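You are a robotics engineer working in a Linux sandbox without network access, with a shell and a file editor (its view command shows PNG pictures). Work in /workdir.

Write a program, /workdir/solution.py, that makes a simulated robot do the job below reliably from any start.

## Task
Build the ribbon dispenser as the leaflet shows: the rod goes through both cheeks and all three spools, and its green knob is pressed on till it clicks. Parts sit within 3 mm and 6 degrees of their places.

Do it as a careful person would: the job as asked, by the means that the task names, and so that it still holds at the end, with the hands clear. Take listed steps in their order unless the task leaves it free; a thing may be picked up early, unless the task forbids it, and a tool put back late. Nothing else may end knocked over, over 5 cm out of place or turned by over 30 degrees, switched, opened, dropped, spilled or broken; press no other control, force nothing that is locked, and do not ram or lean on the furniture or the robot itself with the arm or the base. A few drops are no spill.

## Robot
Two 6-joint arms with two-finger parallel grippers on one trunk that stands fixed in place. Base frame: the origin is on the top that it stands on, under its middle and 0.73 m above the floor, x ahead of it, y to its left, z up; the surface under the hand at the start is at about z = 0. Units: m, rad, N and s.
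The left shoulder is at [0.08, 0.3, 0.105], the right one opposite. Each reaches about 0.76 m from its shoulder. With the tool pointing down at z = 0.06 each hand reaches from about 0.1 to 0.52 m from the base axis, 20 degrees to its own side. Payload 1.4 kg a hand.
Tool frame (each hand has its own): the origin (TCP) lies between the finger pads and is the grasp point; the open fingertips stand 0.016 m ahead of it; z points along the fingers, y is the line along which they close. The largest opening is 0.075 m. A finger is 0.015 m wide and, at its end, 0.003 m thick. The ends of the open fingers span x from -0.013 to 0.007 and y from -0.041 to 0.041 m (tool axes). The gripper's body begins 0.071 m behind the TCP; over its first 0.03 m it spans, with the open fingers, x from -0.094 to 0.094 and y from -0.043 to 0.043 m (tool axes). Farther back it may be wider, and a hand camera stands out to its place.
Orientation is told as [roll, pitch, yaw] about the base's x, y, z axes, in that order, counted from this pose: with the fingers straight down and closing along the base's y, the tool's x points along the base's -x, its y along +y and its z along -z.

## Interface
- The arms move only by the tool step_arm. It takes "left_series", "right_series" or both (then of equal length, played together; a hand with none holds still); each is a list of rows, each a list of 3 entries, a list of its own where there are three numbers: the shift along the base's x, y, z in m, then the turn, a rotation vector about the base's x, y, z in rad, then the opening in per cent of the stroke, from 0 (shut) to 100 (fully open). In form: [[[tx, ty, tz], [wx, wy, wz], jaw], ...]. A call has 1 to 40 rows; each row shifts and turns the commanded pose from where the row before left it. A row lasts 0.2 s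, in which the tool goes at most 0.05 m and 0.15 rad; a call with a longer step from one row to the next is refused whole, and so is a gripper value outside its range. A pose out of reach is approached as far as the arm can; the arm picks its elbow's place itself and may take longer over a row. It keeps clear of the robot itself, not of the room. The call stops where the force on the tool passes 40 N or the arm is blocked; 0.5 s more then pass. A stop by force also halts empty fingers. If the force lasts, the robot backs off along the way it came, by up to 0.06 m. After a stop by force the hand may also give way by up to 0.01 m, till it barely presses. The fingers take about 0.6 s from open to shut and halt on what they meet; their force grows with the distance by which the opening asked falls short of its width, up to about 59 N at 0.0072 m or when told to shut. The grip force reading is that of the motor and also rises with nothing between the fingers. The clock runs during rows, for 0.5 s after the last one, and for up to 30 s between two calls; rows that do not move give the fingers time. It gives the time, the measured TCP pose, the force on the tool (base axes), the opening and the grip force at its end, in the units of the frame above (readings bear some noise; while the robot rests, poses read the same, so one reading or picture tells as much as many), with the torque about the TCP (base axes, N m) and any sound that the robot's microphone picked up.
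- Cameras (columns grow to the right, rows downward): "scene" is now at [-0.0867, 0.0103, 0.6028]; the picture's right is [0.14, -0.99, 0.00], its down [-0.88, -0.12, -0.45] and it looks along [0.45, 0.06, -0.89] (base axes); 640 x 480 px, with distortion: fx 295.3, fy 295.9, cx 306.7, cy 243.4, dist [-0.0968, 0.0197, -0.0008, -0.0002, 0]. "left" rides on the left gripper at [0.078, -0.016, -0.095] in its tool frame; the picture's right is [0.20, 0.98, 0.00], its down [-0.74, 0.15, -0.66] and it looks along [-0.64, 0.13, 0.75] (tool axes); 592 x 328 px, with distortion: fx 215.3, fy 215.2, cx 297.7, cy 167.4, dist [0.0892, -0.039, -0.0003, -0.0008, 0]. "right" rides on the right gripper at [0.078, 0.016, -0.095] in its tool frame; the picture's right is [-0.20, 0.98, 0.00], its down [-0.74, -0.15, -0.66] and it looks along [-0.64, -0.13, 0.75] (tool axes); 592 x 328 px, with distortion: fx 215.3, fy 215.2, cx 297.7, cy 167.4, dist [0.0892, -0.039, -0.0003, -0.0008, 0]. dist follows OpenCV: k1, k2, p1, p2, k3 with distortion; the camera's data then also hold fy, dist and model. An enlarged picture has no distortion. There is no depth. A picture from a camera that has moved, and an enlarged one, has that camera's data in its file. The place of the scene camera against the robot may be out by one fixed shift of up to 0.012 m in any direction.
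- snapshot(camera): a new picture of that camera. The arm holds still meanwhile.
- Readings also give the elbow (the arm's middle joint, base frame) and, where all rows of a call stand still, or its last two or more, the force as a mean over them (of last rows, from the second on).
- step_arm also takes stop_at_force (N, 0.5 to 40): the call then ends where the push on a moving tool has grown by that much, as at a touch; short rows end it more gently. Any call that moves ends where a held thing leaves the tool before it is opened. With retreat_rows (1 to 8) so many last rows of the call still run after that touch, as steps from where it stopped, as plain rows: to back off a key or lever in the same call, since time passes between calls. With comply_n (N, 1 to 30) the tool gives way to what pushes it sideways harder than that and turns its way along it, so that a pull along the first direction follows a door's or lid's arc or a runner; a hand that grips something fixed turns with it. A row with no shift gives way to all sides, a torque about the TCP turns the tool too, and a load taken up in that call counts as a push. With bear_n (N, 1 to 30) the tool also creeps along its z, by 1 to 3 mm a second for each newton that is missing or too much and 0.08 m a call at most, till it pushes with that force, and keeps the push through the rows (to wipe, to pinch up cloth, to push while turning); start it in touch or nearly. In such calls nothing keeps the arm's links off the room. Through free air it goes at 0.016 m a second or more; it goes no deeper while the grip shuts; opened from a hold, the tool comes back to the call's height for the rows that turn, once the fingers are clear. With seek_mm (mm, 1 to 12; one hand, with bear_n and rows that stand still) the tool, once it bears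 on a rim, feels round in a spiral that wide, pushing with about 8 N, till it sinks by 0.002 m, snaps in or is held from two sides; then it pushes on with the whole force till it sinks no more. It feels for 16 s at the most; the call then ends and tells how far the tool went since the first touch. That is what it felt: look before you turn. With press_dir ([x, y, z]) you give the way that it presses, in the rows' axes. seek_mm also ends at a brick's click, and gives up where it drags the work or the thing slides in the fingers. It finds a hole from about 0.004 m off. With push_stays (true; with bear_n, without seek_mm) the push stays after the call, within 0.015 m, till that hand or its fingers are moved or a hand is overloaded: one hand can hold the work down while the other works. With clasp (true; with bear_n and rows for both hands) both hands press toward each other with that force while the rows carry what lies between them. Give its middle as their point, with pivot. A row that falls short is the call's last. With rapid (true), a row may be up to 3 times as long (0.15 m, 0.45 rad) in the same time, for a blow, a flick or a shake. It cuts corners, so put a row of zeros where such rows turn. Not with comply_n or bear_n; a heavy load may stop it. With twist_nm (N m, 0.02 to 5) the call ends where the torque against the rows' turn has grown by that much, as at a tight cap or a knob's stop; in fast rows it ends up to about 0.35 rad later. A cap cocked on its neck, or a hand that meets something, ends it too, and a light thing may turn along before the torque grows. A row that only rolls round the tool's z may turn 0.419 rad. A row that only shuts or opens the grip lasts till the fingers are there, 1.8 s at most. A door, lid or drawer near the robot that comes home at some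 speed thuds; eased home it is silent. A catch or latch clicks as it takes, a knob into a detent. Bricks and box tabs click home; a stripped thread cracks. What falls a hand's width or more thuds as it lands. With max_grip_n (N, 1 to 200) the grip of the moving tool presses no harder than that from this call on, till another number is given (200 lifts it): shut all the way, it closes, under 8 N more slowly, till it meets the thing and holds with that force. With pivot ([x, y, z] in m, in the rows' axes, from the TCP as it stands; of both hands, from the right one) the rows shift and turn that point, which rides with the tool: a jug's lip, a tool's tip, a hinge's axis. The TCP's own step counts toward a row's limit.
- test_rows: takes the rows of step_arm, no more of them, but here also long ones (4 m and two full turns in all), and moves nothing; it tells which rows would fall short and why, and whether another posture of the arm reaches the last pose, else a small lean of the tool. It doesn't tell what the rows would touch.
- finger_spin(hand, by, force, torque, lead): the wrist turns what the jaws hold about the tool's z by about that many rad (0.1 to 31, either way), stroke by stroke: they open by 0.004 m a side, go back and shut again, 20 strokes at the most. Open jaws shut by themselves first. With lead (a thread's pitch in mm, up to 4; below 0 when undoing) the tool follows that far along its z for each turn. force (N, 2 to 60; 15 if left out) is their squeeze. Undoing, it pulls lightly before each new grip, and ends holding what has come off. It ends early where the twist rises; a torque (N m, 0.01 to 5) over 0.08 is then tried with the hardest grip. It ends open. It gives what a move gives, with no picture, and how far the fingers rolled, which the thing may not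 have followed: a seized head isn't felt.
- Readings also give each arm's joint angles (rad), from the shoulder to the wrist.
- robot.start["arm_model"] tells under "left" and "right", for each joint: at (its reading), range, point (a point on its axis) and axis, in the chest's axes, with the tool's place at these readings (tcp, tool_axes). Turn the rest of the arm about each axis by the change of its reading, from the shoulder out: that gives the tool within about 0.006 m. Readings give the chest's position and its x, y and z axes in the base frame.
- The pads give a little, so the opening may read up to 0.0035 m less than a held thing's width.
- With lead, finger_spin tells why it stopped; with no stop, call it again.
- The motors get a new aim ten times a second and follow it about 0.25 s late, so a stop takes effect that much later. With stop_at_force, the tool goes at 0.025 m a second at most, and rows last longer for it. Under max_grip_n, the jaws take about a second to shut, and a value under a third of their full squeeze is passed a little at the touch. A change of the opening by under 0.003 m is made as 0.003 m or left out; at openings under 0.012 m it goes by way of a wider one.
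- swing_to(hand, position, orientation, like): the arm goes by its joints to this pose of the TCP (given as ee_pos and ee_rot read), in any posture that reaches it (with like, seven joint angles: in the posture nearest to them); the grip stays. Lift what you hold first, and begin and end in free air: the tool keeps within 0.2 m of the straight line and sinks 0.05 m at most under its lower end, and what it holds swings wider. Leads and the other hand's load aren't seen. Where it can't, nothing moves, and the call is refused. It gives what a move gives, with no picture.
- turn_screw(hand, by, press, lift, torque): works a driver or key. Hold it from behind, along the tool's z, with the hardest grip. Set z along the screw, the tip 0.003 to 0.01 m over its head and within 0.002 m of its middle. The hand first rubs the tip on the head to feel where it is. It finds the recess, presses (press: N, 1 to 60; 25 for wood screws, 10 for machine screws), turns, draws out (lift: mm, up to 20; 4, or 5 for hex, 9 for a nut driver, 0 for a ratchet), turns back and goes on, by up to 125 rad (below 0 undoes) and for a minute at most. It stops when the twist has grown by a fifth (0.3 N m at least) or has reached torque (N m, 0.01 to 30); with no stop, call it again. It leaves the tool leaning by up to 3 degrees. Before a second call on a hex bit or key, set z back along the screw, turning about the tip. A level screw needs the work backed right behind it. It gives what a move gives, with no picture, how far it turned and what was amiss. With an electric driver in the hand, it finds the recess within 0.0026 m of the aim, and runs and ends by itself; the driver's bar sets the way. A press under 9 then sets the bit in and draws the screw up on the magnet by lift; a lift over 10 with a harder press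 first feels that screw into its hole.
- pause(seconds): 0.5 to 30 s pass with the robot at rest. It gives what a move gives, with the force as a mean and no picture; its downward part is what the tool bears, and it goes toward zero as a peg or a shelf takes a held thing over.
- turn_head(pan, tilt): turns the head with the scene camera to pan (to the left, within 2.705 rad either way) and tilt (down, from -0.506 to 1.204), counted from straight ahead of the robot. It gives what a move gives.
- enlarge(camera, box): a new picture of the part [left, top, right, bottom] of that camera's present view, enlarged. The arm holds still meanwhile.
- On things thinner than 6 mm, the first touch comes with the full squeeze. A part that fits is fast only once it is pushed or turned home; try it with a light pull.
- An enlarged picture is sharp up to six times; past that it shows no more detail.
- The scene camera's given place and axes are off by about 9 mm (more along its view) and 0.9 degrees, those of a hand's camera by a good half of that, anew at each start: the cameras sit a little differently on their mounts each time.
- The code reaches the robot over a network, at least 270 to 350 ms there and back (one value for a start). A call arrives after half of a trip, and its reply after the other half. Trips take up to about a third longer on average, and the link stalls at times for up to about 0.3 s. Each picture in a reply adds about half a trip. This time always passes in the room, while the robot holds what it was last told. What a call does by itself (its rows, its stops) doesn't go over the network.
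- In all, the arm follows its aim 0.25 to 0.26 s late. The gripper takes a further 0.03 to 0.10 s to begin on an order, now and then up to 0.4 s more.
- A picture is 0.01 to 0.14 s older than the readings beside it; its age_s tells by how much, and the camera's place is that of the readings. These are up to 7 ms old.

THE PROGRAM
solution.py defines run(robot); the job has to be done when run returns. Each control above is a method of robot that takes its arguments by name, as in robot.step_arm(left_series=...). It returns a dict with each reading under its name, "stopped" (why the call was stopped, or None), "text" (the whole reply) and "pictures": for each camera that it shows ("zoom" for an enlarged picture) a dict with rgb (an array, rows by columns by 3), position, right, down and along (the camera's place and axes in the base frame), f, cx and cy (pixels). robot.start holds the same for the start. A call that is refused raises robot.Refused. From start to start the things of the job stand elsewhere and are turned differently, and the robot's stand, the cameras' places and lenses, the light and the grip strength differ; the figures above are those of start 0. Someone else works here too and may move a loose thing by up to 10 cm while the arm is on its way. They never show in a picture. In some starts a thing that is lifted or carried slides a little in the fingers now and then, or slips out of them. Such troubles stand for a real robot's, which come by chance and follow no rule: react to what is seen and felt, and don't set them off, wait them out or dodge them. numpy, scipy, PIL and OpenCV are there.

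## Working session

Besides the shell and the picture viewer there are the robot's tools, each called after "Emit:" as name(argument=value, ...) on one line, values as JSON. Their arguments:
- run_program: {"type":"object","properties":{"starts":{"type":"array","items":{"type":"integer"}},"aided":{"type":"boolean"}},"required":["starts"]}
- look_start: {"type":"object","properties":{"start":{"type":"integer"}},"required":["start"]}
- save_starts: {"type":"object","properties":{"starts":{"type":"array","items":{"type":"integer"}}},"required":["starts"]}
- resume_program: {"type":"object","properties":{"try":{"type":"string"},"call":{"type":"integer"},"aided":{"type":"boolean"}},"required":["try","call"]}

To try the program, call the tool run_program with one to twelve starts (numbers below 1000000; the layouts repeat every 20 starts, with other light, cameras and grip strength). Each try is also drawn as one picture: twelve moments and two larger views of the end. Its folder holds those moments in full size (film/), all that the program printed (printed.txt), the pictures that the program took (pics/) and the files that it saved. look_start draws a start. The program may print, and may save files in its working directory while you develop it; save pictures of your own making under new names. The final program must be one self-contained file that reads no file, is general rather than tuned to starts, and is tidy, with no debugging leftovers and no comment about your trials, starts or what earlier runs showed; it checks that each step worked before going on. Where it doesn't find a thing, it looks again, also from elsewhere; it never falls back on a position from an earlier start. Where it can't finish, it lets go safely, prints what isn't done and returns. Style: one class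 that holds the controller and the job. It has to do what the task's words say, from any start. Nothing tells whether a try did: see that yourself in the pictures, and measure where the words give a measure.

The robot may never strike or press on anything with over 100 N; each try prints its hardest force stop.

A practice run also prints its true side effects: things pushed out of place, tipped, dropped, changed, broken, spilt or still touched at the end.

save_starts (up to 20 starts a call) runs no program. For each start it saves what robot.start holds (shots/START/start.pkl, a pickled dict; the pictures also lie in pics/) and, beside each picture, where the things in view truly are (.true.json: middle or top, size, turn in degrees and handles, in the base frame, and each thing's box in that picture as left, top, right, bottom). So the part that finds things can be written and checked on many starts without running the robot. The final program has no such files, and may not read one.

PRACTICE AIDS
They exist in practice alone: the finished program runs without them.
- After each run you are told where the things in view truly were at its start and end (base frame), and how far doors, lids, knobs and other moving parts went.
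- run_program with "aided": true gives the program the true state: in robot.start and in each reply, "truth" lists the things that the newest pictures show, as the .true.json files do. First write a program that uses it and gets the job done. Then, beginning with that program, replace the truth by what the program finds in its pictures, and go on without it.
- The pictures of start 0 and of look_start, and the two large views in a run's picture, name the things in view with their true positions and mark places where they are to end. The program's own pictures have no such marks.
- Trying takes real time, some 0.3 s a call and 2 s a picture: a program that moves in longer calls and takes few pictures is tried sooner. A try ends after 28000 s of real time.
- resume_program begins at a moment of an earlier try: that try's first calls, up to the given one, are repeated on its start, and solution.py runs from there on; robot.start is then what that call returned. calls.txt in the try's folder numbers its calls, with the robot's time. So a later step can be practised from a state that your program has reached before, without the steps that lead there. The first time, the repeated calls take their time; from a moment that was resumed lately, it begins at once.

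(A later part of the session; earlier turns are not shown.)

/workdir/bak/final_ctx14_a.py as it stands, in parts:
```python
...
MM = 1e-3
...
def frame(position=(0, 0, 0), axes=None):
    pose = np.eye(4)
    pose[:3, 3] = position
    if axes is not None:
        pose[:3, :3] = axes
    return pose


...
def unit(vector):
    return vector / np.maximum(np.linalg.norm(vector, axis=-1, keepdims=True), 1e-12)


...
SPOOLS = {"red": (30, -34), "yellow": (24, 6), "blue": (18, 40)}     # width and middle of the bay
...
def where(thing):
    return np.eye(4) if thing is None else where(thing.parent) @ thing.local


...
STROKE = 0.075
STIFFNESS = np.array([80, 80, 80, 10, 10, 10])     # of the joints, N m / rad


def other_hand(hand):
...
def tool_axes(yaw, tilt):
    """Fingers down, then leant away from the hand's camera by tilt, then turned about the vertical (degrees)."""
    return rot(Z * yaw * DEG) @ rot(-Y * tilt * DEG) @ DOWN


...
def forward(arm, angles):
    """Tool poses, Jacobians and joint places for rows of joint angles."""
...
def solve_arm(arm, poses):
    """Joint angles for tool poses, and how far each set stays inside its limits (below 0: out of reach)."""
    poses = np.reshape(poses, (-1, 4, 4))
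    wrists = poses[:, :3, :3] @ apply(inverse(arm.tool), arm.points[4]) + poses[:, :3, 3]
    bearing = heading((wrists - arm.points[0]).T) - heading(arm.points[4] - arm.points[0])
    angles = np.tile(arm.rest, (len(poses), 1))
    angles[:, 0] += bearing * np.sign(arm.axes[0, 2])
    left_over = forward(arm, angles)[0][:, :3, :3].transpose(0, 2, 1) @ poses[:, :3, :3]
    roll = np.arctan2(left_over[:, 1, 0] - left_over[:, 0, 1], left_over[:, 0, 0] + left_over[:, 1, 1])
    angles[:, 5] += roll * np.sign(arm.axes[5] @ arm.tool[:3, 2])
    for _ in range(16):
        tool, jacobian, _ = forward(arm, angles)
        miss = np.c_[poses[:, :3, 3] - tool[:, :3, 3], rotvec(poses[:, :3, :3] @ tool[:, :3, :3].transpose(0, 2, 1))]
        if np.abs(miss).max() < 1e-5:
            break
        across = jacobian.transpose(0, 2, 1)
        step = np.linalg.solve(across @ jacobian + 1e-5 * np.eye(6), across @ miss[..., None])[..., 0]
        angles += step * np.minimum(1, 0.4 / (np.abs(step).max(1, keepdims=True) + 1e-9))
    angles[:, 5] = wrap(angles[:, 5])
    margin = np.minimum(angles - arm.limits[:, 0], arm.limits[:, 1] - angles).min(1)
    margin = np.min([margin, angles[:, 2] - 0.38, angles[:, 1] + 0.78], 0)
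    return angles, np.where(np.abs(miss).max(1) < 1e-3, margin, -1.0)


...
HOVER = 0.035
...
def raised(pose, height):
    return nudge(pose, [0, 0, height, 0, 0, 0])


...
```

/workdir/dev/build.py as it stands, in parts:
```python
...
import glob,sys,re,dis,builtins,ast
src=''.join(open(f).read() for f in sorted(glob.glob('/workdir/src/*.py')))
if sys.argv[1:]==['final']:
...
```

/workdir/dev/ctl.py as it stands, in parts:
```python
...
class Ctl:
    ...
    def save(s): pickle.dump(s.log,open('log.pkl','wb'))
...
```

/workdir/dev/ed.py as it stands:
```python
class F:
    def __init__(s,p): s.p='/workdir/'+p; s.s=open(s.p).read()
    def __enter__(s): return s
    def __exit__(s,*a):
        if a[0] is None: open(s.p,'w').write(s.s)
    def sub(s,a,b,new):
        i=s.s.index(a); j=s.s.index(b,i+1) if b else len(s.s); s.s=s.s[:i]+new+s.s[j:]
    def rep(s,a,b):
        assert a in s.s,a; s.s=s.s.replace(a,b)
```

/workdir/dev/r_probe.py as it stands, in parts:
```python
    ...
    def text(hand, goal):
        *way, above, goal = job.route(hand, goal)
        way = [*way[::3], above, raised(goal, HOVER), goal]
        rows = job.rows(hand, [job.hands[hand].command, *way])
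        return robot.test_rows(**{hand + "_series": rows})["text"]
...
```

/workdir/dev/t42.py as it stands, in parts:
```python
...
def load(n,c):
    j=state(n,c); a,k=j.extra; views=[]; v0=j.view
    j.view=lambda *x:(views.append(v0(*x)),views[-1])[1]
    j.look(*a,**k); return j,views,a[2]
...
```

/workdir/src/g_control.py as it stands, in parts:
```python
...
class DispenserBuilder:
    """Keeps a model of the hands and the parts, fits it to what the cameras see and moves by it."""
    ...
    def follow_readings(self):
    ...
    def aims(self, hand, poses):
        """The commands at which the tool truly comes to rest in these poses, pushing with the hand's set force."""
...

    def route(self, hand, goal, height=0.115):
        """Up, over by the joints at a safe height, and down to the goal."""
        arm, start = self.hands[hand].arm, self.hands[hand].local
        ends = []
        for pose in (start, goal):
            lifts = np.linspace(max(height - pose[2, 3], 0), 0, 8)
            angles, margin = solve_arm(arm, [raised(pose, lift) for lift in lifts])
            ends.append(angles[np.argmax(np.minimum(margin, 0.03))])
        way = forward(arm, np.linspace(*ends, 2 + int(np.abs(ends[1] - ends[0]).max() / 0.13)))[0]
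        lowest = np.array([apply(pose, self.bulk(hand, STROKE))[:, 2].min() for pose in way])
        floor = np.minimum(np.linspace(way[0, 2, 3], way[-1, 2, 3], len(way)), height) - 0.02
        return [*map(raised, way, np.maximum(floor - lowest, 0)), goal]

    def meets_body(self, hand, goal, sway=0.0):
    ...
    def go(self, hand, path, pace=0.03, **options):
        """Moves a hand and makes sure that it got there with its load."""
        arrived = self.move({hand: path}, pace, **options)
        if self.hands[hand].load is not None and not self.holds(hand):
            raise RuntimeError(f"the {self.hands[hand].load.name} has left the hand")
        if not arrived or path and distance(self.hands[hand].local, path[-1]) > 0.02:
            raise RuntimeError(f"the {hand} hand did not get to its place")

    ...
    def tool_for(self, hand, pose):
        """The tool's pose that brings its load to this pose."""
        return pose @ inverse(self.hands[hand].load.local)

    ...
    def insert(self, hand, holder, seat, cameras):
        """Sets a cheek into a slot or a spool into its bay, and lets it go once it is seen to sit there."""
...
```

View /workdir/dev/m277.png

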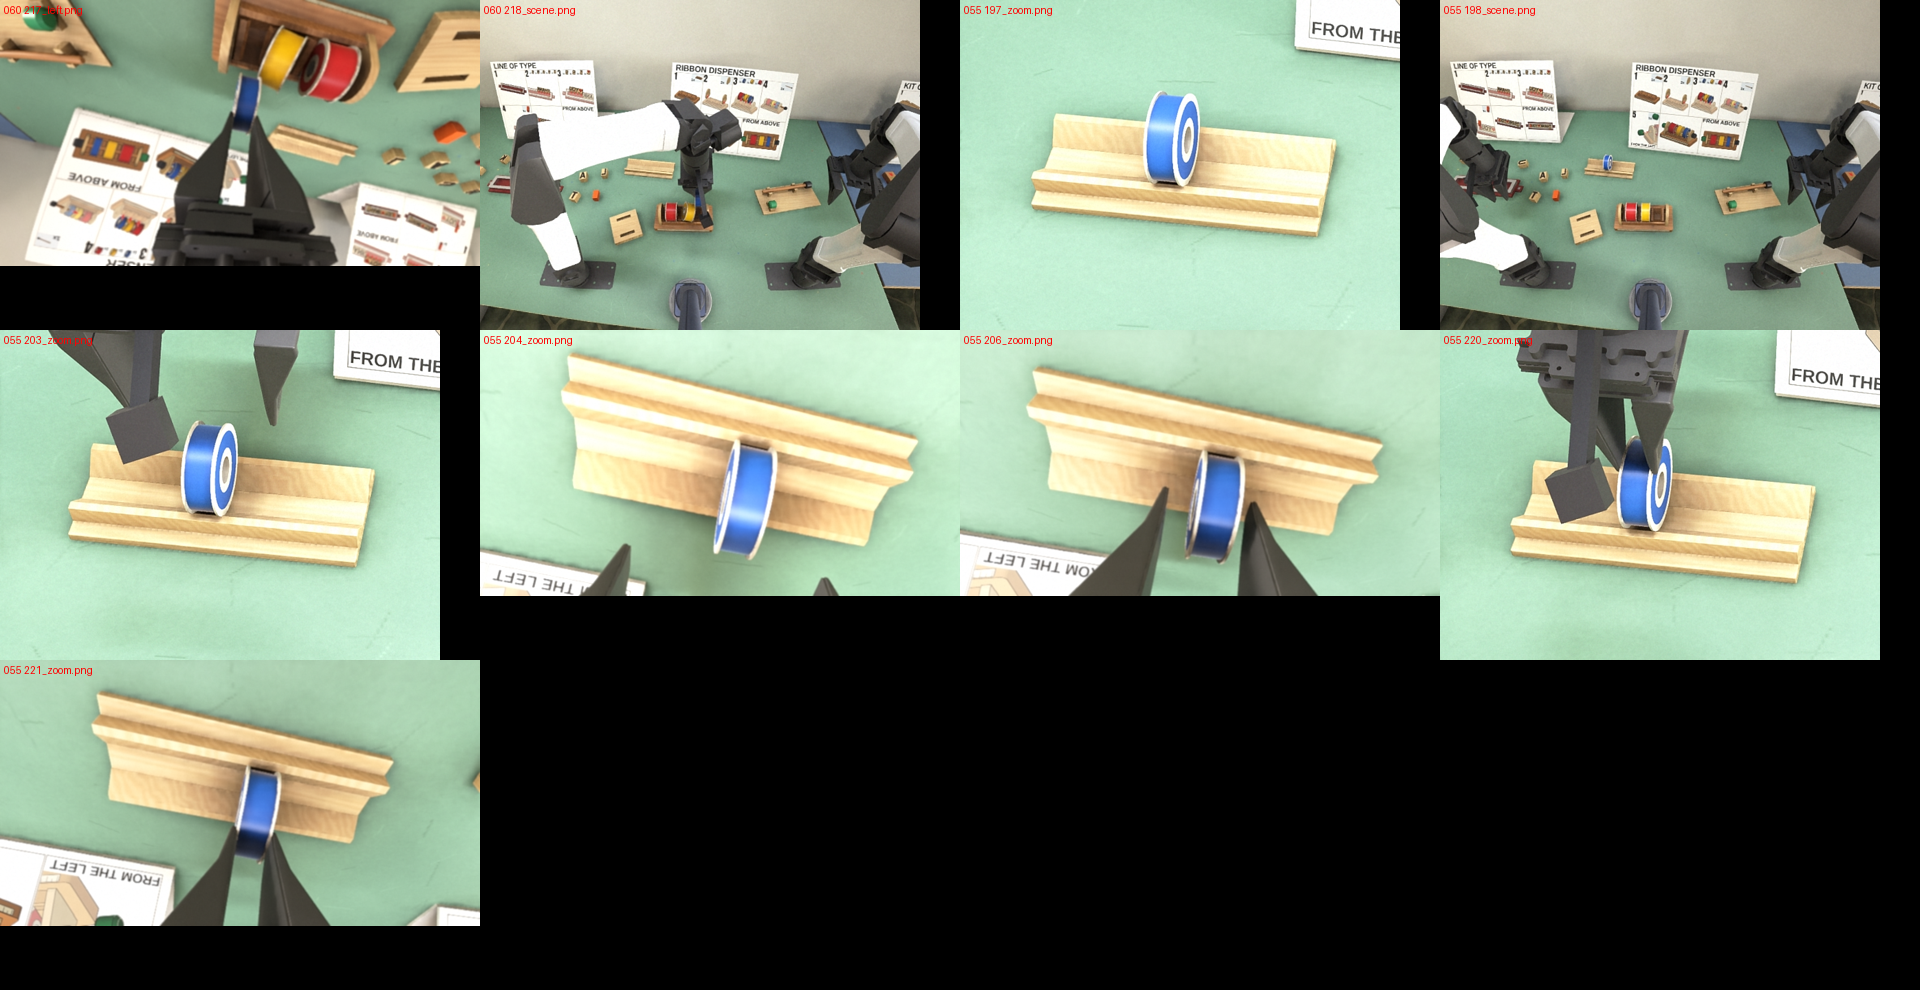

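```bash
cd /workdir && sed -n 142,175p solution.py; grep -n "^def grips" -A42 solution.py; grep -n "self.route(" solution.py
```

```text
# Every part has its x axis along the rod, pointing from the knob's end to the black head's end.

PLATE = 18.0
HOLE = 30.0
TAB = 9.7
AXIS = (PLATE + HOLE) * MM
ROD_HEIGHT = AXIS - 0.4 * MM
SLOT = 66.0 * MM
ROD = 163.0 * MM     # from the middle of the head to the tip
SPOOLS = {"red": (30, -34), "yellow": (24, 6), "blue": (18, 40)}     # width and middle of the bay
CHEEKS = ("cheek 1", "cheek 2")
BOARDS = {"base": (85, 40), "rod rest": (100, 45), "rack": (42, 40), "spool rest": (85, 35)}


def trough(half_length, bottom, outside, height):
    outline = [(8.35, 0), (outside, 0), (outside, height), (8.15 + height, height)]
    return [prism([(side * y, bottom + z) for y, z in outline], 0, -half_length, half_length, "wood")
            for side in (1, -1)]


def slots(x, z, half_width, half_length):
    return [drawn([(*p, z) for p in rectangle(half_width, half_length, side * x)]) for side in (1, -1)]


def base_shape():
    outline = [(a * (80 + 5 * np.cos(t)), b * (35 + 5 * np.sin(t)))
               for a in (1, -1) for b in (1, -1) for t in np.linspace(0, np.pi / 2, 7)]
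    section = mirrored([(6.05, PLATE), (6.05, PLATE + 12.8), (3.05, PLATE + 16.85)])
    dividers = [prism([(x + dx, z) for dx, z in section], 1, -20, 20, "wood") for x in (-55.5, -12.5, 24.5, 55.5)]
    return union(prism(outline, 2, PLATE - 15.7, PLATE, "wood"), *trough(61.5, PLATE, 27.05, 14), *dividers,
                 *slots(66.05, PLATE, 4.25, 20.3))


def cheek_shape():
955:def grips(name):
956-    """Ways to hold a part: the tool's pose in the part's frame. The final ones serve to fit the part.
957-
958-    The first family of each part suits it as it waits in its holder, the others as it may lie after a fall."""
959-    def family(yaws, tilts, spot, pad, width, final, cost=0.0, play=0.7, rolls=(0,)):
960-        turns = [tool_axes(yaw, tilt) for yaw in yaws for tilt in tilts]
961-        return [SimpleNamespace(pose=frame(axes=rot(X * roll * DEG)) @ frame((spot - axes @ pad) * MM, axes), cost=cost,
962-                                width=width * MM, final=final, play=play, tilt=35 * (final and name in ("rod", "knob")))
963-                for roll in rolls for axes in turns]
964-    faces, sides = (90, -90), (0, 180)
965-    if name == "base":
966-        return family(sides, (0, 15), (0, 0, PLATE + 3), (3, 0, 16), 54, True)
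967-    if name in CHEEKS:
968-        return family((90,), (-20, -10, 0, 10, 20, 30), (0, 0, 12), (-3, 0, 3), 8, True) + \
969-            family((90,), (-55, -35, 45, 60), (0, 0, 10), (-3, 0, 3), 8, True, 1) + \
970-            family((90,), (-80, -102, -122, -140), (0, -14, -19), (-3, 0, 5), 8, False) + \
971-            family((90,), (70, 102, 122, 140), (0, 14, -19), (-3, 0, 5), 8, False) + \
972-            family((90,), (180,), (0, 0, -25), (-3, 0, 5), 8, False) + \
973-            family((0,), (-90, -110), (0, 0, -35.5), (6, 0, 13.2), 40, False, 0, 3) + \
974-            family((0,), (-125,), (0, 0, -35.5), (5, 0, 17.5), 40, False, 0.5, 3) + \
975-            family((0,), (-65,), (0, 0, -36.5), (6, 0, 13.7), 40, False, 0, 3) + \
976-            family((0,), (115,), (0, 0, -36.5), (1, 0, 15.8), 40, False, 0.5, 3) + \
977-            [grip for tilt, pad in ((0, (1, 0, 13.2)), (25, (3, 0, 15)), (-20, (-2, 0, 13.3)), (-35, (-3.5, 0, 12.2)))
978-             for grip in family((0,), (tilt - 90, tilt + 90), (0, 8.9, 0), pad, 65, False, 1, 3, (-45, -90, -135))]
979-    if name in SPOOLS:
980-        return family((90,), (0,), (0, 0, 15), (-2, 0, 0), SPOOLS[name][0], True) + \
981-            family((0,), (-48, -25, 0), (0, 0, 0), (2, 0, 11), 53, True, 2, 3) + \
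982-            family((0,), (25, 52), (0, 0, 0), (-3, 0, 8), 53, True, 2, 3) + \
983-            family((0,), (55, 70, 90, 110, 130), (0, 0, 0), (0, 0, 10), 53, False, 0, 3)
984-    if name == "rod":
985-        return family((180,), (35,), (2, 0, 0), (1, 0, 8), 24, True) + \
986-            [grip for x in (30, 55, 80, 110, 140)
987-             for grip in family(sides, (-20, 0, 20, 35), (-x, 0, 0), (1, 0, 12), 10, False, x / 40)]
988-    return family((0,), (35,), (-2, 0, 1), (2, 0, 10), 24, True) + \
989-        [grip for yaws, tilts, width in ((faces, (0,), 22), (sides, (-43, -15, 0, 20, 47), 24))
990-         for pad, cost in ((10, 0), (12.5, 0.7))
991-         for grip in family(yaws, tilts, (0, 0, 0), (0, 0, pad), width, False, cost)]
992-
993-
994-def equivalents(name, pose):
995-    """The poses in which a part looks the same."""
996-    if name in CHEEKS:
997-        return [pose, pose @ frame(axes=rot(Z * np.pi))]
1206:            *way, above, goal = self.route(hand, nudge(goal, np.r_[6 * MM * inward, 0, 0, 0]))
1219:                paths[hand] = self.route(hand, goal)
1231:            self.go(hand, self.route(hand, goal), 0.04)
1431:                self.go(name, self.route(name, frame(spot, tool_axes(yaw * hand.side, 0))), 0.04)
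1604:        self.go(carry.hand, self.route(carry.hand, aim(HOVER + 0.015)), 0.04)
1744:        self.go(hand, self.route(hand, self.tool_for(hand, raised(where(holder) @ place, HOVER)), 0.13))
1824:        self.go(take.hand, self.route(take.hand, meeting, 0.14))
1827:        self.go(onward.hand, self.route(onward.hand, aim(0.09)))
1878:        self.go(hand, self.route(hand, self.tool_for(hand, raised(where(holder) @ seat, HOVER + 0.005)), 0.14))
1957:            self.go("right", self.route("right", self.rod_at(100), 0.09))
1960:        self.go("left", self.route("left", beyond), 0.04)
2023:        self.go("left", self.route("left", self.knob_at(-30)))
```

```bash
cd /workdir && cat > solution.py <<'E'
def run(robot):
    print("\n".join(l for l in robot.start["text"].splitlines() if l.startswith(("left_e", "left_f", "left_j"))))
    robot.snapshot(camera="left")
    robot.snapshot(camera="scene")
E
```

```text
(no output)
```

Emit:
resume_program(try="055_start277", call=180)

```text
start 277: the program ran to its end; ended at 341 s after 2 calls; force stops 0; side effects: rb blue is still touched; picture: runs/061_start277/film.png
truly, at the start (base frame, m): dispenser base middle [0.194, -0.047, 0.018], turned 149.0 degrees; red ribbon spool middle [0.41, 0.089, 0.036], turned 84.0 degrees; yellow ribbon spool middle [0.423, 0.204, 0.036], turned 84.0 degrees; blue ribbon spool middle [0.417, 0.149, 0.036], turned 84.0 degrees; dispenser cheek middle [0.172, 0.18, 0.037], turned 23.0 degrees; dispenser cheek middle [0.22, 0.2, 0.037], turned 23.0 degrees; dispenser rod middle [0.324, -0.315, 0.023], turned -77.0 degrees; end knob middle [0.264, -0.251, 0.022], turned 106.0 degrees; letter l type block middle [0.386, 0.299, 0.012], turned -82.0 degrees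; letter a type block middle [0.371, 0.371, 0.012], turned -78.0 degrees; lock wedge middle [0.297, 0.305, 0.011], turned -84.0 degrees; rod rest middle [0.299, -0.316, 0.012], turned -81.0 degrees; letter t type block middle [0.291, 0.376, 0.012], turned -103.0 degrees; spool rest middle [0.416, 0.145, 0.009], turned -96.0 degrees; letter u type block middle [0.427, 0.467, 0.012], turned -164.0 degrees; dispenser leaflet middle [0.585, -0.135, 0.133], turned -98.0 degrees
truly, at the end (base frame, m): dispenser base middle [0.225, 0.02, 0.018], turned -91.0 degrees; red ribbon spool middle [0.226, 0.055, 0.048], turned 179.0 degrees; yellow ribbon spool middle [0.225, 0.014, 0.048], turned 179.0 degrees; blue ribbon spool middle [0.415, 0.15, 0.051], turned -151.0 degrees; dispenser cheek middle [0.224, -0.046, 0.04], turned 89.0 degrees; dispenser cheek middle [0.226, 0.086, 0.04], turned 89.0 degrees; dispenser rod middle [0.324, -0.315, 0.023], turned -77.0 degrees; end knob middle [0.264, -0.251, 0.022], turned 106.0 degrees; spool rest middle [0.416, 0.145, 0.009], turned -96.0 degrees; letter l type block middle [0.386, 0.299, 0.012], turned -82.0 degrees; rod rest middle [0.299, -0.316, 0.012], turned -81.0 degrees; lock wedge middle [0.297, 0.305, 0.011], turned -84.0 degrees; slotted rack middle [0.196, 0.19, 0.008], turned -67.0 degrees; letter a type block middle [0.371, 0.371, 0.012], turned -78.0 degrees; letter t type block middle [0.291, 0.376, 0.012], turned -103.0 degrees; letter u type block middle [0.427, 0.467, 0.012], turned -164.0 degrees
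left_ee_pos: [0.4104, 0.1457, 0.0671]
left_ee_rot: [-0.019, -0.218, -0.141]
left_ft_force: [0.2, 0.5, -1.6]
left_finger_gap: 0.0178
left_joint angles: [0.401, 0.401, 0.0, 1.555, 0.969, 1.607, 0.255]
left_elbow: [0.173, 0.2522, 0.3481]
```

```bash
cd /workdir && cp bak/final_ctx14_a.py solution.py && cmp solution.py runs/056_start291/solution.py && echo restored; python3 - <<'E'
import glob, json, os
import numpy as np
from PIL import Image, ImageDraw
fs=glob.glob('runs/061_start277/pics/*left.png')+['runs/060_start277/pics/217_left.png']+glob.glob('runs/058_start277/pics/*left.png')
m=Image.new('RGB',(592*3,328))
for i,f in enumerate(fs):
    im=Image.open(f).convert('RGB')
    ImageDraw.Draw(im).text((4,4),['call 180','call 181','call 191'][i],fill='red')
    m.paste(im,(i*592,0))
m.save('dev/m277b.png')
for f in sorted(glob.glob('runs/055_start277/pics/*.json')):
    k=int(os.path.basename(f)[:3])
    if 140<k<190:
        j=json.load(open(f)); p=np.array(j['position'])
        if p[2]<0.4: print(k,p.round(3),np.round(j['along'],2))
print(np.round(json.load(open('runs/060_start277/pics/217_left.json'))['position'],3))
E
```

```text
restored
147 [0.134 0.041 0.183] [ 0.69  0.07 -0.72]
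148 [ 0.279 -0.305  0.166] [-0.05  0.91 -0.4 ]
152 [0.137 0.035 0.156] [ 0.67  0.06 -0.74]
153 [ 0.279 -0.305  0.166] [-0.05  0.91 -0.4 ]
170 [0.32  0.194 0.179] [ 0.82  0.   -0.58]
173 [0.319 0.198 0.128] [ 0.81  0.01 -0.58]
182 [0.137 0.002 0.188] [ 0.67  0.07 -0.74]
183 [ 0.279 -0.312  0.165] [-0.05  0.92 -0.4 ]
187 [ 0.136 -0.005  0.159] [ 0.67  0.06 -0.74]
188 [ 0.279 -0.312  0.165] [-0.05  0.92 -0.4 ]
[ 0.127 -0.036  0.207]
```

View /workdir/dev/m277b.png

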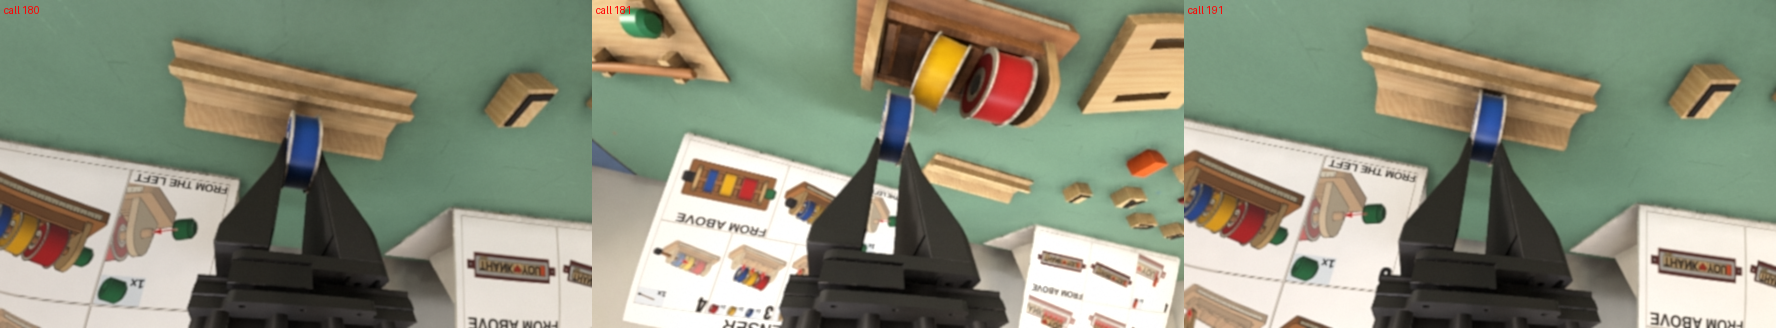

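```bash
cd /workdir && grep -ln "def route" src/*.py; grep -ln "def insert" src/*.py; grep -n "def insert" -A8 src/g_control.py; grep -n "    def look" -A42 solution.py | head -70; ls shots | tr '\n' ' '
```

```text
src/g_control.py
src/g_control.py
822:    def insert(self, hand, holder, seat, cameras):
823-        """Sets a cheek into a slot or a spool into its bay, and lets it go once it is seen to sit there."""
824-        load = self.hands[hand].load
825-        self.go(hand, self.route(hand, self.tool_for(hand, raised(where(holder) @ seat, HOVER + 0.005)), 0.14))
826-        if other_hand(hand) in cameras:
827-            self.watch(other_hand(hand))
828-        for _ in range(5):
829-            self.settle(hand, self.tool_for(hand, raised(where(holder) @ seat, HOVER)))
830-            self.look(cameras, holder, load)
1347:    def look(self, cameras, root, *parts):
1348-        """Fits a thing with all that it bears, these parts and the hands whose cameras are used to new pictures."""
1349-        roots, scene = [root] + [part for part in parts if part.parent is None], self.scene()
1350-        standing = [thing for each in roots for thing in self.family(each)]
1351-        things = standing + [part for part in parts if not any(rides_on(part, each) for each in roots)]
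1352-        views = [self.view(camera, np.vstack([corners(thing) for thing in things])) for camera in cameras]
1353-        for view in views:
1354-            hand, before = view.camera.parent, remember([*self.hands.values(), *standing])
1355-            if hand is None:
1356-                for each in roots:
1357-                    lock_on([view], self.family(each), scene, each, [3 * each.slack] * 2)
1358-            else:
1359-                lock_on([view], standing, scene, hand, [hand.slack / 2, hand.slack] * 3)
1360-            view.share = share_seen(*standing)
1361-            if view.share < 0.42:
1362-                restore(before)
1363-        least = 0.55 if min(view.share for view in views) < 0.42 else 0
1364-        views = [view for view in views if view.share > least]
1365-        hands = [view.camera.name for view in views if view.camera.name in HANDS]
1366-        if len(cameras) - len(views) > bool(hands):
1367-            self.follow_readings()
1368-            raise RuntimeError(f"the {root.name} is not where it was")
1369-        for part in parts:
1370-            self.lock_part(views, part)
1371-        refine(views, things, scene, (4, 3, 2.5), things + [self.hands[hand] for hand in hands])
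1372-        for hand in hands:
1373-            self.learn_errors(hand)
1374-        if root.name in BOARDS:
1375-            root.local = level(root.local)
1376-        root.expected = root.local
1377-        for part in parts:
1378-            if share_seen(part) < 0.35:
1379-                if part.parent is not None and all(hand.load is not part for hand in self.hands.values()):
1380-                    self.lose(part)
1381-                raise RuntimeError(f"the {part.name} is not where it was")
1382-
1383-    def lose(self, part):
1384-        """Takes a part out of the model till it is found again."""
1385-        self.lost.setdefault(part.name, where(part))
1386-        attach(part, None, frame(-9 * Z), TUMBLED)
1387-
1388-    def fit_seated(self, part, camera, holder, place, play):
1389-        """Tries a part in a seat, or shifted along it; gives the fit's quality and how to attach the part."""
--
1425:    def lookouts(self, near):
1426-        """Cameras to search with: first with the arms drawn back, then with one arm after the other over the table."""
1427-        yield "scene"
1428-        for name, hand in sorted(self.hands.items(), key=lambda item: -item[1].side * near[1]):
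1429-            for swing, reach, yaw, from_above in LOOKOUTS:
1430-                spot = hand.arm.points[0] * [1, 1, 0] + rot(Z * swing * hand.side * DEG) @ [reach, 0, 0.13]
1431-                self.go(name, self.route(name, frame(spot, tool_axes(yaw * hand.side, 0))), 0.04)
1432-                yield name
1433-                if from_above:
1434-                    yield "scene"
1435-            self.park(name)
1436-
1437-    def find(self, thing):
1438-        """Searches for a thing from one place after another; only an empty holder may stay unfound."""
1439-        before, lookouts = remember(self.family(thing)), self.lookouts(self.lost.get(thing.name, thing.local)[:3, 3])
1440-        if thing.name in BOARDS:
1441-            found = any(self.find_board(thing, camera) for camera in lookouts)
1442-        else:
1443-            news = table_news(self.view("scene"), self.overview, self.scene()[len(self.things):])
1444-            found = any(self.find_part(thing, camera, news) for camera in lookouts)
1445-        if not found:
1446-            restore(before)
1447-            if thing.name in ("base", *PLACES) or len(before) > 1:
1448-                raise RuntimeError(f"the {thing.name} is not in sight")
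1449-        self.lost.pop(thing.name, None)
1450-        self.park(*HANDS)
0 1 10 11 12 13 14 15 16 17 18 19 2 266 3 4 5 6 7 8 9 
```

```bash
cd /workdir && cat > /tmp/e1.py <<'E'
import sys; sys.path.insert(0,'/workdir/dev')
from ed import F
with F('/workdir/src/g_control.py') as f:
    f.rep('''        self.go(hand, self.route(hand, self.tool_for(hand, raised(where(holder) @ seat, HOVER + 0.005)), 0.14))
''','''        above = self.tool_for(hand, raised(where(holder) @ seat, HOVER + 0.005))
        self.go(hand, self.route(hand, above, 0.16 if load.name in SPOOLS else 0.14)[:-1])
        self.go(hand, [above], 0.008)
''')
    f.rep('''    def route(self, hand, goal, height=0.115):
''','''    def within_reach(self, hand, poses):
        """These poses, drawn a little toward the shoulder where their commands would overstretch the arm."""
        arm, poses = self.hands[hand].arm, np.array(poses)
        for _ in range(4):
            angles, margin = solve_arm(arm, self.aims(hand, poses))
            far = (margin == -1) | (angles[:, 2] < LEAST_BEND)
            if not far.any():
                break
            poses[far, :3, 3] += 5 * MM * unit(arm.points[1] - poses[far, :3, 3])
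        return poses

    def route(self, hand, goal, height=0.115):
''')
    f.rep('''        return [*map(raised, way, np.maximum(floor - lowest, 0)), goal]
''','''        return [*self.within_reach(hand, list(map(raised, way, np.maximum(floor - lowest, 0)))), goal]
''')
import glob
p=[p for p in glob.glob('/workdir/src/*.py') if 'STIFFNESS = ' in open(p).read()][0]
with F(p) as f:
    f.rep('''N m / rad
''','''N m / rad
LEAST_BEND = 0.38     # of the elbow, rad
''')
    f.rep("angles[:, 2] - 0.38,","angles[:, 2] - LEAST_BEND,")
E
python3 /tmp/e1.py && python3 dev/build.py final && diff bak/final_ctx14_a.py solution.py; awk 'length>120' solution.py | wc -l
cat > /tmp/t1.py <<'E'
import sys, pickle, time, importlib.util, numpy as np
from types import SimpleNamespace
from scipy.spatial.transform import Rotation
def load(p):
    s=importlib.util.spec_from_file_location('m',p); m=importlib.util.module_from_spec(s); s.loader.exec_module(m); return m
for p in ('/workdir/bak/final_ctx14_a.py','/workdir/solution.py'):
    m=load(p)
    st=pickle.load(open('/workdir/shots/5/start.pkl','rb'))
    j=m.DispenserBuilder(SimpleNamespace(start=st))
    h=j.hands['left']
    q=np.array([1.306,0.976,0.747,0.759,1.806,-0.195])
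    T=m.forward(h.arm,q[None])[0][0]
    r=dict(st); r['left_ee_pos']=T[:3,3]; r['left_ee_rot']=Rotation.from_matrix(T[:3,:3]@m.DOWN).as_euler('xyz'); r['left_joint angles']=[1.306,0.976,0,0.747,0.759,1.806,-0.195]
    j.reading=r
    rng=np.random.default_rng(0); bad=0; low=[]; t=time.time()
    for k in range(60):
        h.errors=rng.normal(size=9)*np.r_[[1.2*m.DEG]*6,[2e-3]*3]; h.sag=np.r_[rng.normal(size=2)*2e-3,-rng.uniform(3,12)*1e-3,0,0,0]
        j.follow_readings()
        way=j.route('left',m.frame((0.22,0.13,0.055),m.tool_axes(-90,35)))
        a,mg=m.solve_arm(h.arm,j.aims('left',way))
        bad+=bool(((mg==-1)|(a[:,2]<0.346)).any())
        w=np.array(way)[:-1,:3,3]; low.append(w[(w[:,1]>-0.12),2].min())
    print(p[-20:],'routes with an overstretched command',bad,'of 60; lowest TCP over the dispenser %.3f'%min(low),'%.2fs each'%((time.time()-t)/60))
    h.errors=np.zeros(9); h.sag=np.zeros(6)
    for hand,x,y in (('left',.42,.15),('left',.44,.08),('left',.39,.36),('left',.42,-.03),('right',.42,-.03),('left',.33,.11)):
        j.hands[hand].local=m.frame((x,y,.07),m.tool_axes(0,12))
        w=np.array(j.route(hand,m.frame((.22,-.02,.103),m.tool_axes(0,5)),0.16 if 'solution' in p else 0.14))
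        print('  ',hand,x,y,'z',w[:,2,3].round(3),'margin %.2f'%m.solve_arm(j.hands[hand].arm,w)[1].min())
E
python3 /tmp/t1.py
```

```text
0
bak/final_ctx14_a.py routes with an overstretched command 57 of 60; lowest TCP over the dispenser 0.115 0.04s each
   left 0.42 0.15 z [0.14  0.14  0.14  0.14  0.14  0.14  0.14  0.103] margin 0.12
   left 0.44 0.08 z [0.14  0.142 0.143 0.143 0.142 0.14  0.103] margin 0.06
   left 0.39 0.36 z [0.14  0.14  0.14  0.141 0.141 0.141 0.141 0.141 0.141 0.14  0.14  0.103] margin 0.12
   left 0.42 -0.03 z [0.08  0.093 0.105 0.115 0.124 0.131 0.137 0.14  0.103] margin 0.04
   right 0.42 -0.03 z [0.13  0.135 0.14  0.142 0.144 0.144 0.143 0.14  0.103] margin 0.04
   left 0.33 0.11 z [0.14  0.14  0.141 0.141 0.14  0.103] margin 0.12
/workdir/solution.py routes with an overstretched command 57 of 60; lowest TCP over the dispenser 0.115 0.04s each
   left 0.42 0.15 z [0.16  0.159 0.157 0.156 0.155 0.153 0.152 0.103] margin 0.06
   left 0.44 0.08 z [0.134 0.139 0.144 0.147 0.15  0.152 0.103] margin 0.06
   left 0.39 0.36 z [0.16  0.159 0.159 0.158 0.158 0.157 0.156 0.155 0.154 0.153 0.152 0.103] margin 0.06
   left 0.42 -0.03 z [0.07  0.091 0.111 0.127 0.141 0.152 0.103] margin 0.06
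   right 0.42 -0.03 z [0.121 0.134 0.144 0.151 0.157 0.16  0.103] margin 0.08
   left 0.33 0.11 z [0.16  0.158 0.157 0.154 0.152 0.103] margin 0.06Traceback (most recent call last):
  File "/tmp/e1.py", line 3, in <module>
    with F('/workdir/src/g_control.py') as f:
         ~^^^^^^^^^^^^^^^^^^^^^^^^^^^^^
  File "/workdir/dev/ed.py", line 2, in __init__
    def __init__(s,p): s.p='/workdir/'+p; s.s=open(s.p).read()
                                              ~~~~^^^^^
FileNotFoundError: [Errno 2] No such file or directory: '/workdir//workdir/src/g_control.py'
```

```bash
cd /workdir && sed -i "s#F('/workdir/src/#F('src/#; s#with F(p) as f#with F(p[9:]) as f#; s#0.16 if load.name#0.15 if load.name#" /tmp/e1.py && sed -i "s/0.16 if/0.15 if/" /tmp/t1.py && python3 /tmp/e1.py && python3 dev/build.py final && diff bak/final_ctx14_a.py solution.py; awk 'length>120' solution.py | wc -l; python3 /tmp/t1.py
```

```text
2159 lines
824a825
> LEAST_BEND = 0.38     # of the elbow, rad
877c878
<     margin = np.min([margin, angles[:, 2] - 0.38, angles[:, 1] + 0.78], 0)
---
>     margin = np.min([margin, angles[:, 2] - LEAST_BEND, angles[:, 1] + 0.78], 0)
1187a1189,1199
>     def within_reach(self, hand, poses):
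>         """These poses, drawn a little toward the shoulder where their commands would overstretch the arm."""
>         arm, poses = self.hands[hand].arm, np.array(poses)
>         for _ in range(4):
>             angles, margin = solve_arm(arm, self.aims(hand, poses))
>             far = (margin == -1) | (angles[:, 2] < LEAST_BEND)
>             if not far.any():
>                 break
>             poses[far, :3, 3] += 5 * MM * unit(arm.points[1] - poses[far, :3, 3])
>         return poses
> 
1199c1211
<         return [*map(raised, way, np.maximum(floor - lowest, 0)), goal]
---
>         return [*self.within_reach(hand, list(map(raised, way, np.maximum(floor - lowest, 0)))), goal]
1878c1890,1892
<         self.go(hand, self.route(hand, self.tool_for(hand, raised(where(holder) @ seat, HOVER + 0.005)), 0.14))
---
>         above = self.tool_for(hand, raised(where(holder) @ seat, HOVER + 0.005))
>         self.go(hand, self.route(hand, above, 0.15 if load.name in SPOOLS else 0.14)[:-1])
>         self.go(hand, [above], 0.008)
0
bak/final_ctx14_a.py routes with an overstretched command 57 of 60; lowest TCP over the dispenser 0.115 0.04s each
   left 0.42 0.15 z [0.14  0.14  0.14  0.14  0.14  0.14  0.14  0.103] margin 0.12
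   left 0.44 0.08 z [0.14  0.142 0.143 0.143 0.142 0.14  0.103] margin 0.06
   left 0.39 0.36 z [0.14  0.14  0.14  0.141 0.141 0.141 0.141 0.141 0.141 0.14  0.14  0.103] margin 0.12
   left 0.42 -0.03 z [0.08  0.093 0.105 0.115 0.124 0.131 0.137 0.14  0.103] margin 0.04
   right 0.42 -0.03 z [0.13  0.135 0.14  0.142 0.144 0.144 0.143 0.14  0.103] margin 0.04
   left 0.33 0.11 z [0.14  0.14  0.141 0.141 0.14  0.103] margin 0.12
/workdir/solution.py routes with an overstretched command 0 of 60; lowest TCP over the dispenser 0.115 0.08s each
   left 0.42 0.15 z [0.15  0.15  0.15  0.15  0.15  0.15  0.15  0.103] margin 0.07
   left 0.44 0.08 z [0.139 0.143 0.146 0.148 0.15  0.15  0.103] margin 0.07
   left 0.39 0.36 z [0.15  0.15  0.15  0.151 0.151 0.151 0.151 0.151 0.151 0.15  0.15  0.103] margin 0.07
   left 0.42 -0.03 z [0.07  0.088 0.104 0.118 0.131 0.142 0.15  0.103] margin 0.07
   right 0.42 -0.03 z [0.127 0.135 0.142 0.146 0.149 0.151 0.15  0.103] margin 0.06
   left 0.33 0.11 z [0.15  0.15  0.151 0.151 0.15  0.103] margin 0.07
```

```bash
cd /workdir && cp solution.py bak/final_ctx14_b.py && cp -r src bak/src_ctx14_b && grep -c '^class ' solution.py; grep -n 'note(\|checkpoint(\|truth\|open(\|pickle\|imwrite' solution.py; df -h /workdir | tail -1
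```

```text
1
/dev/vda        252G   45G   37G  55% /
```

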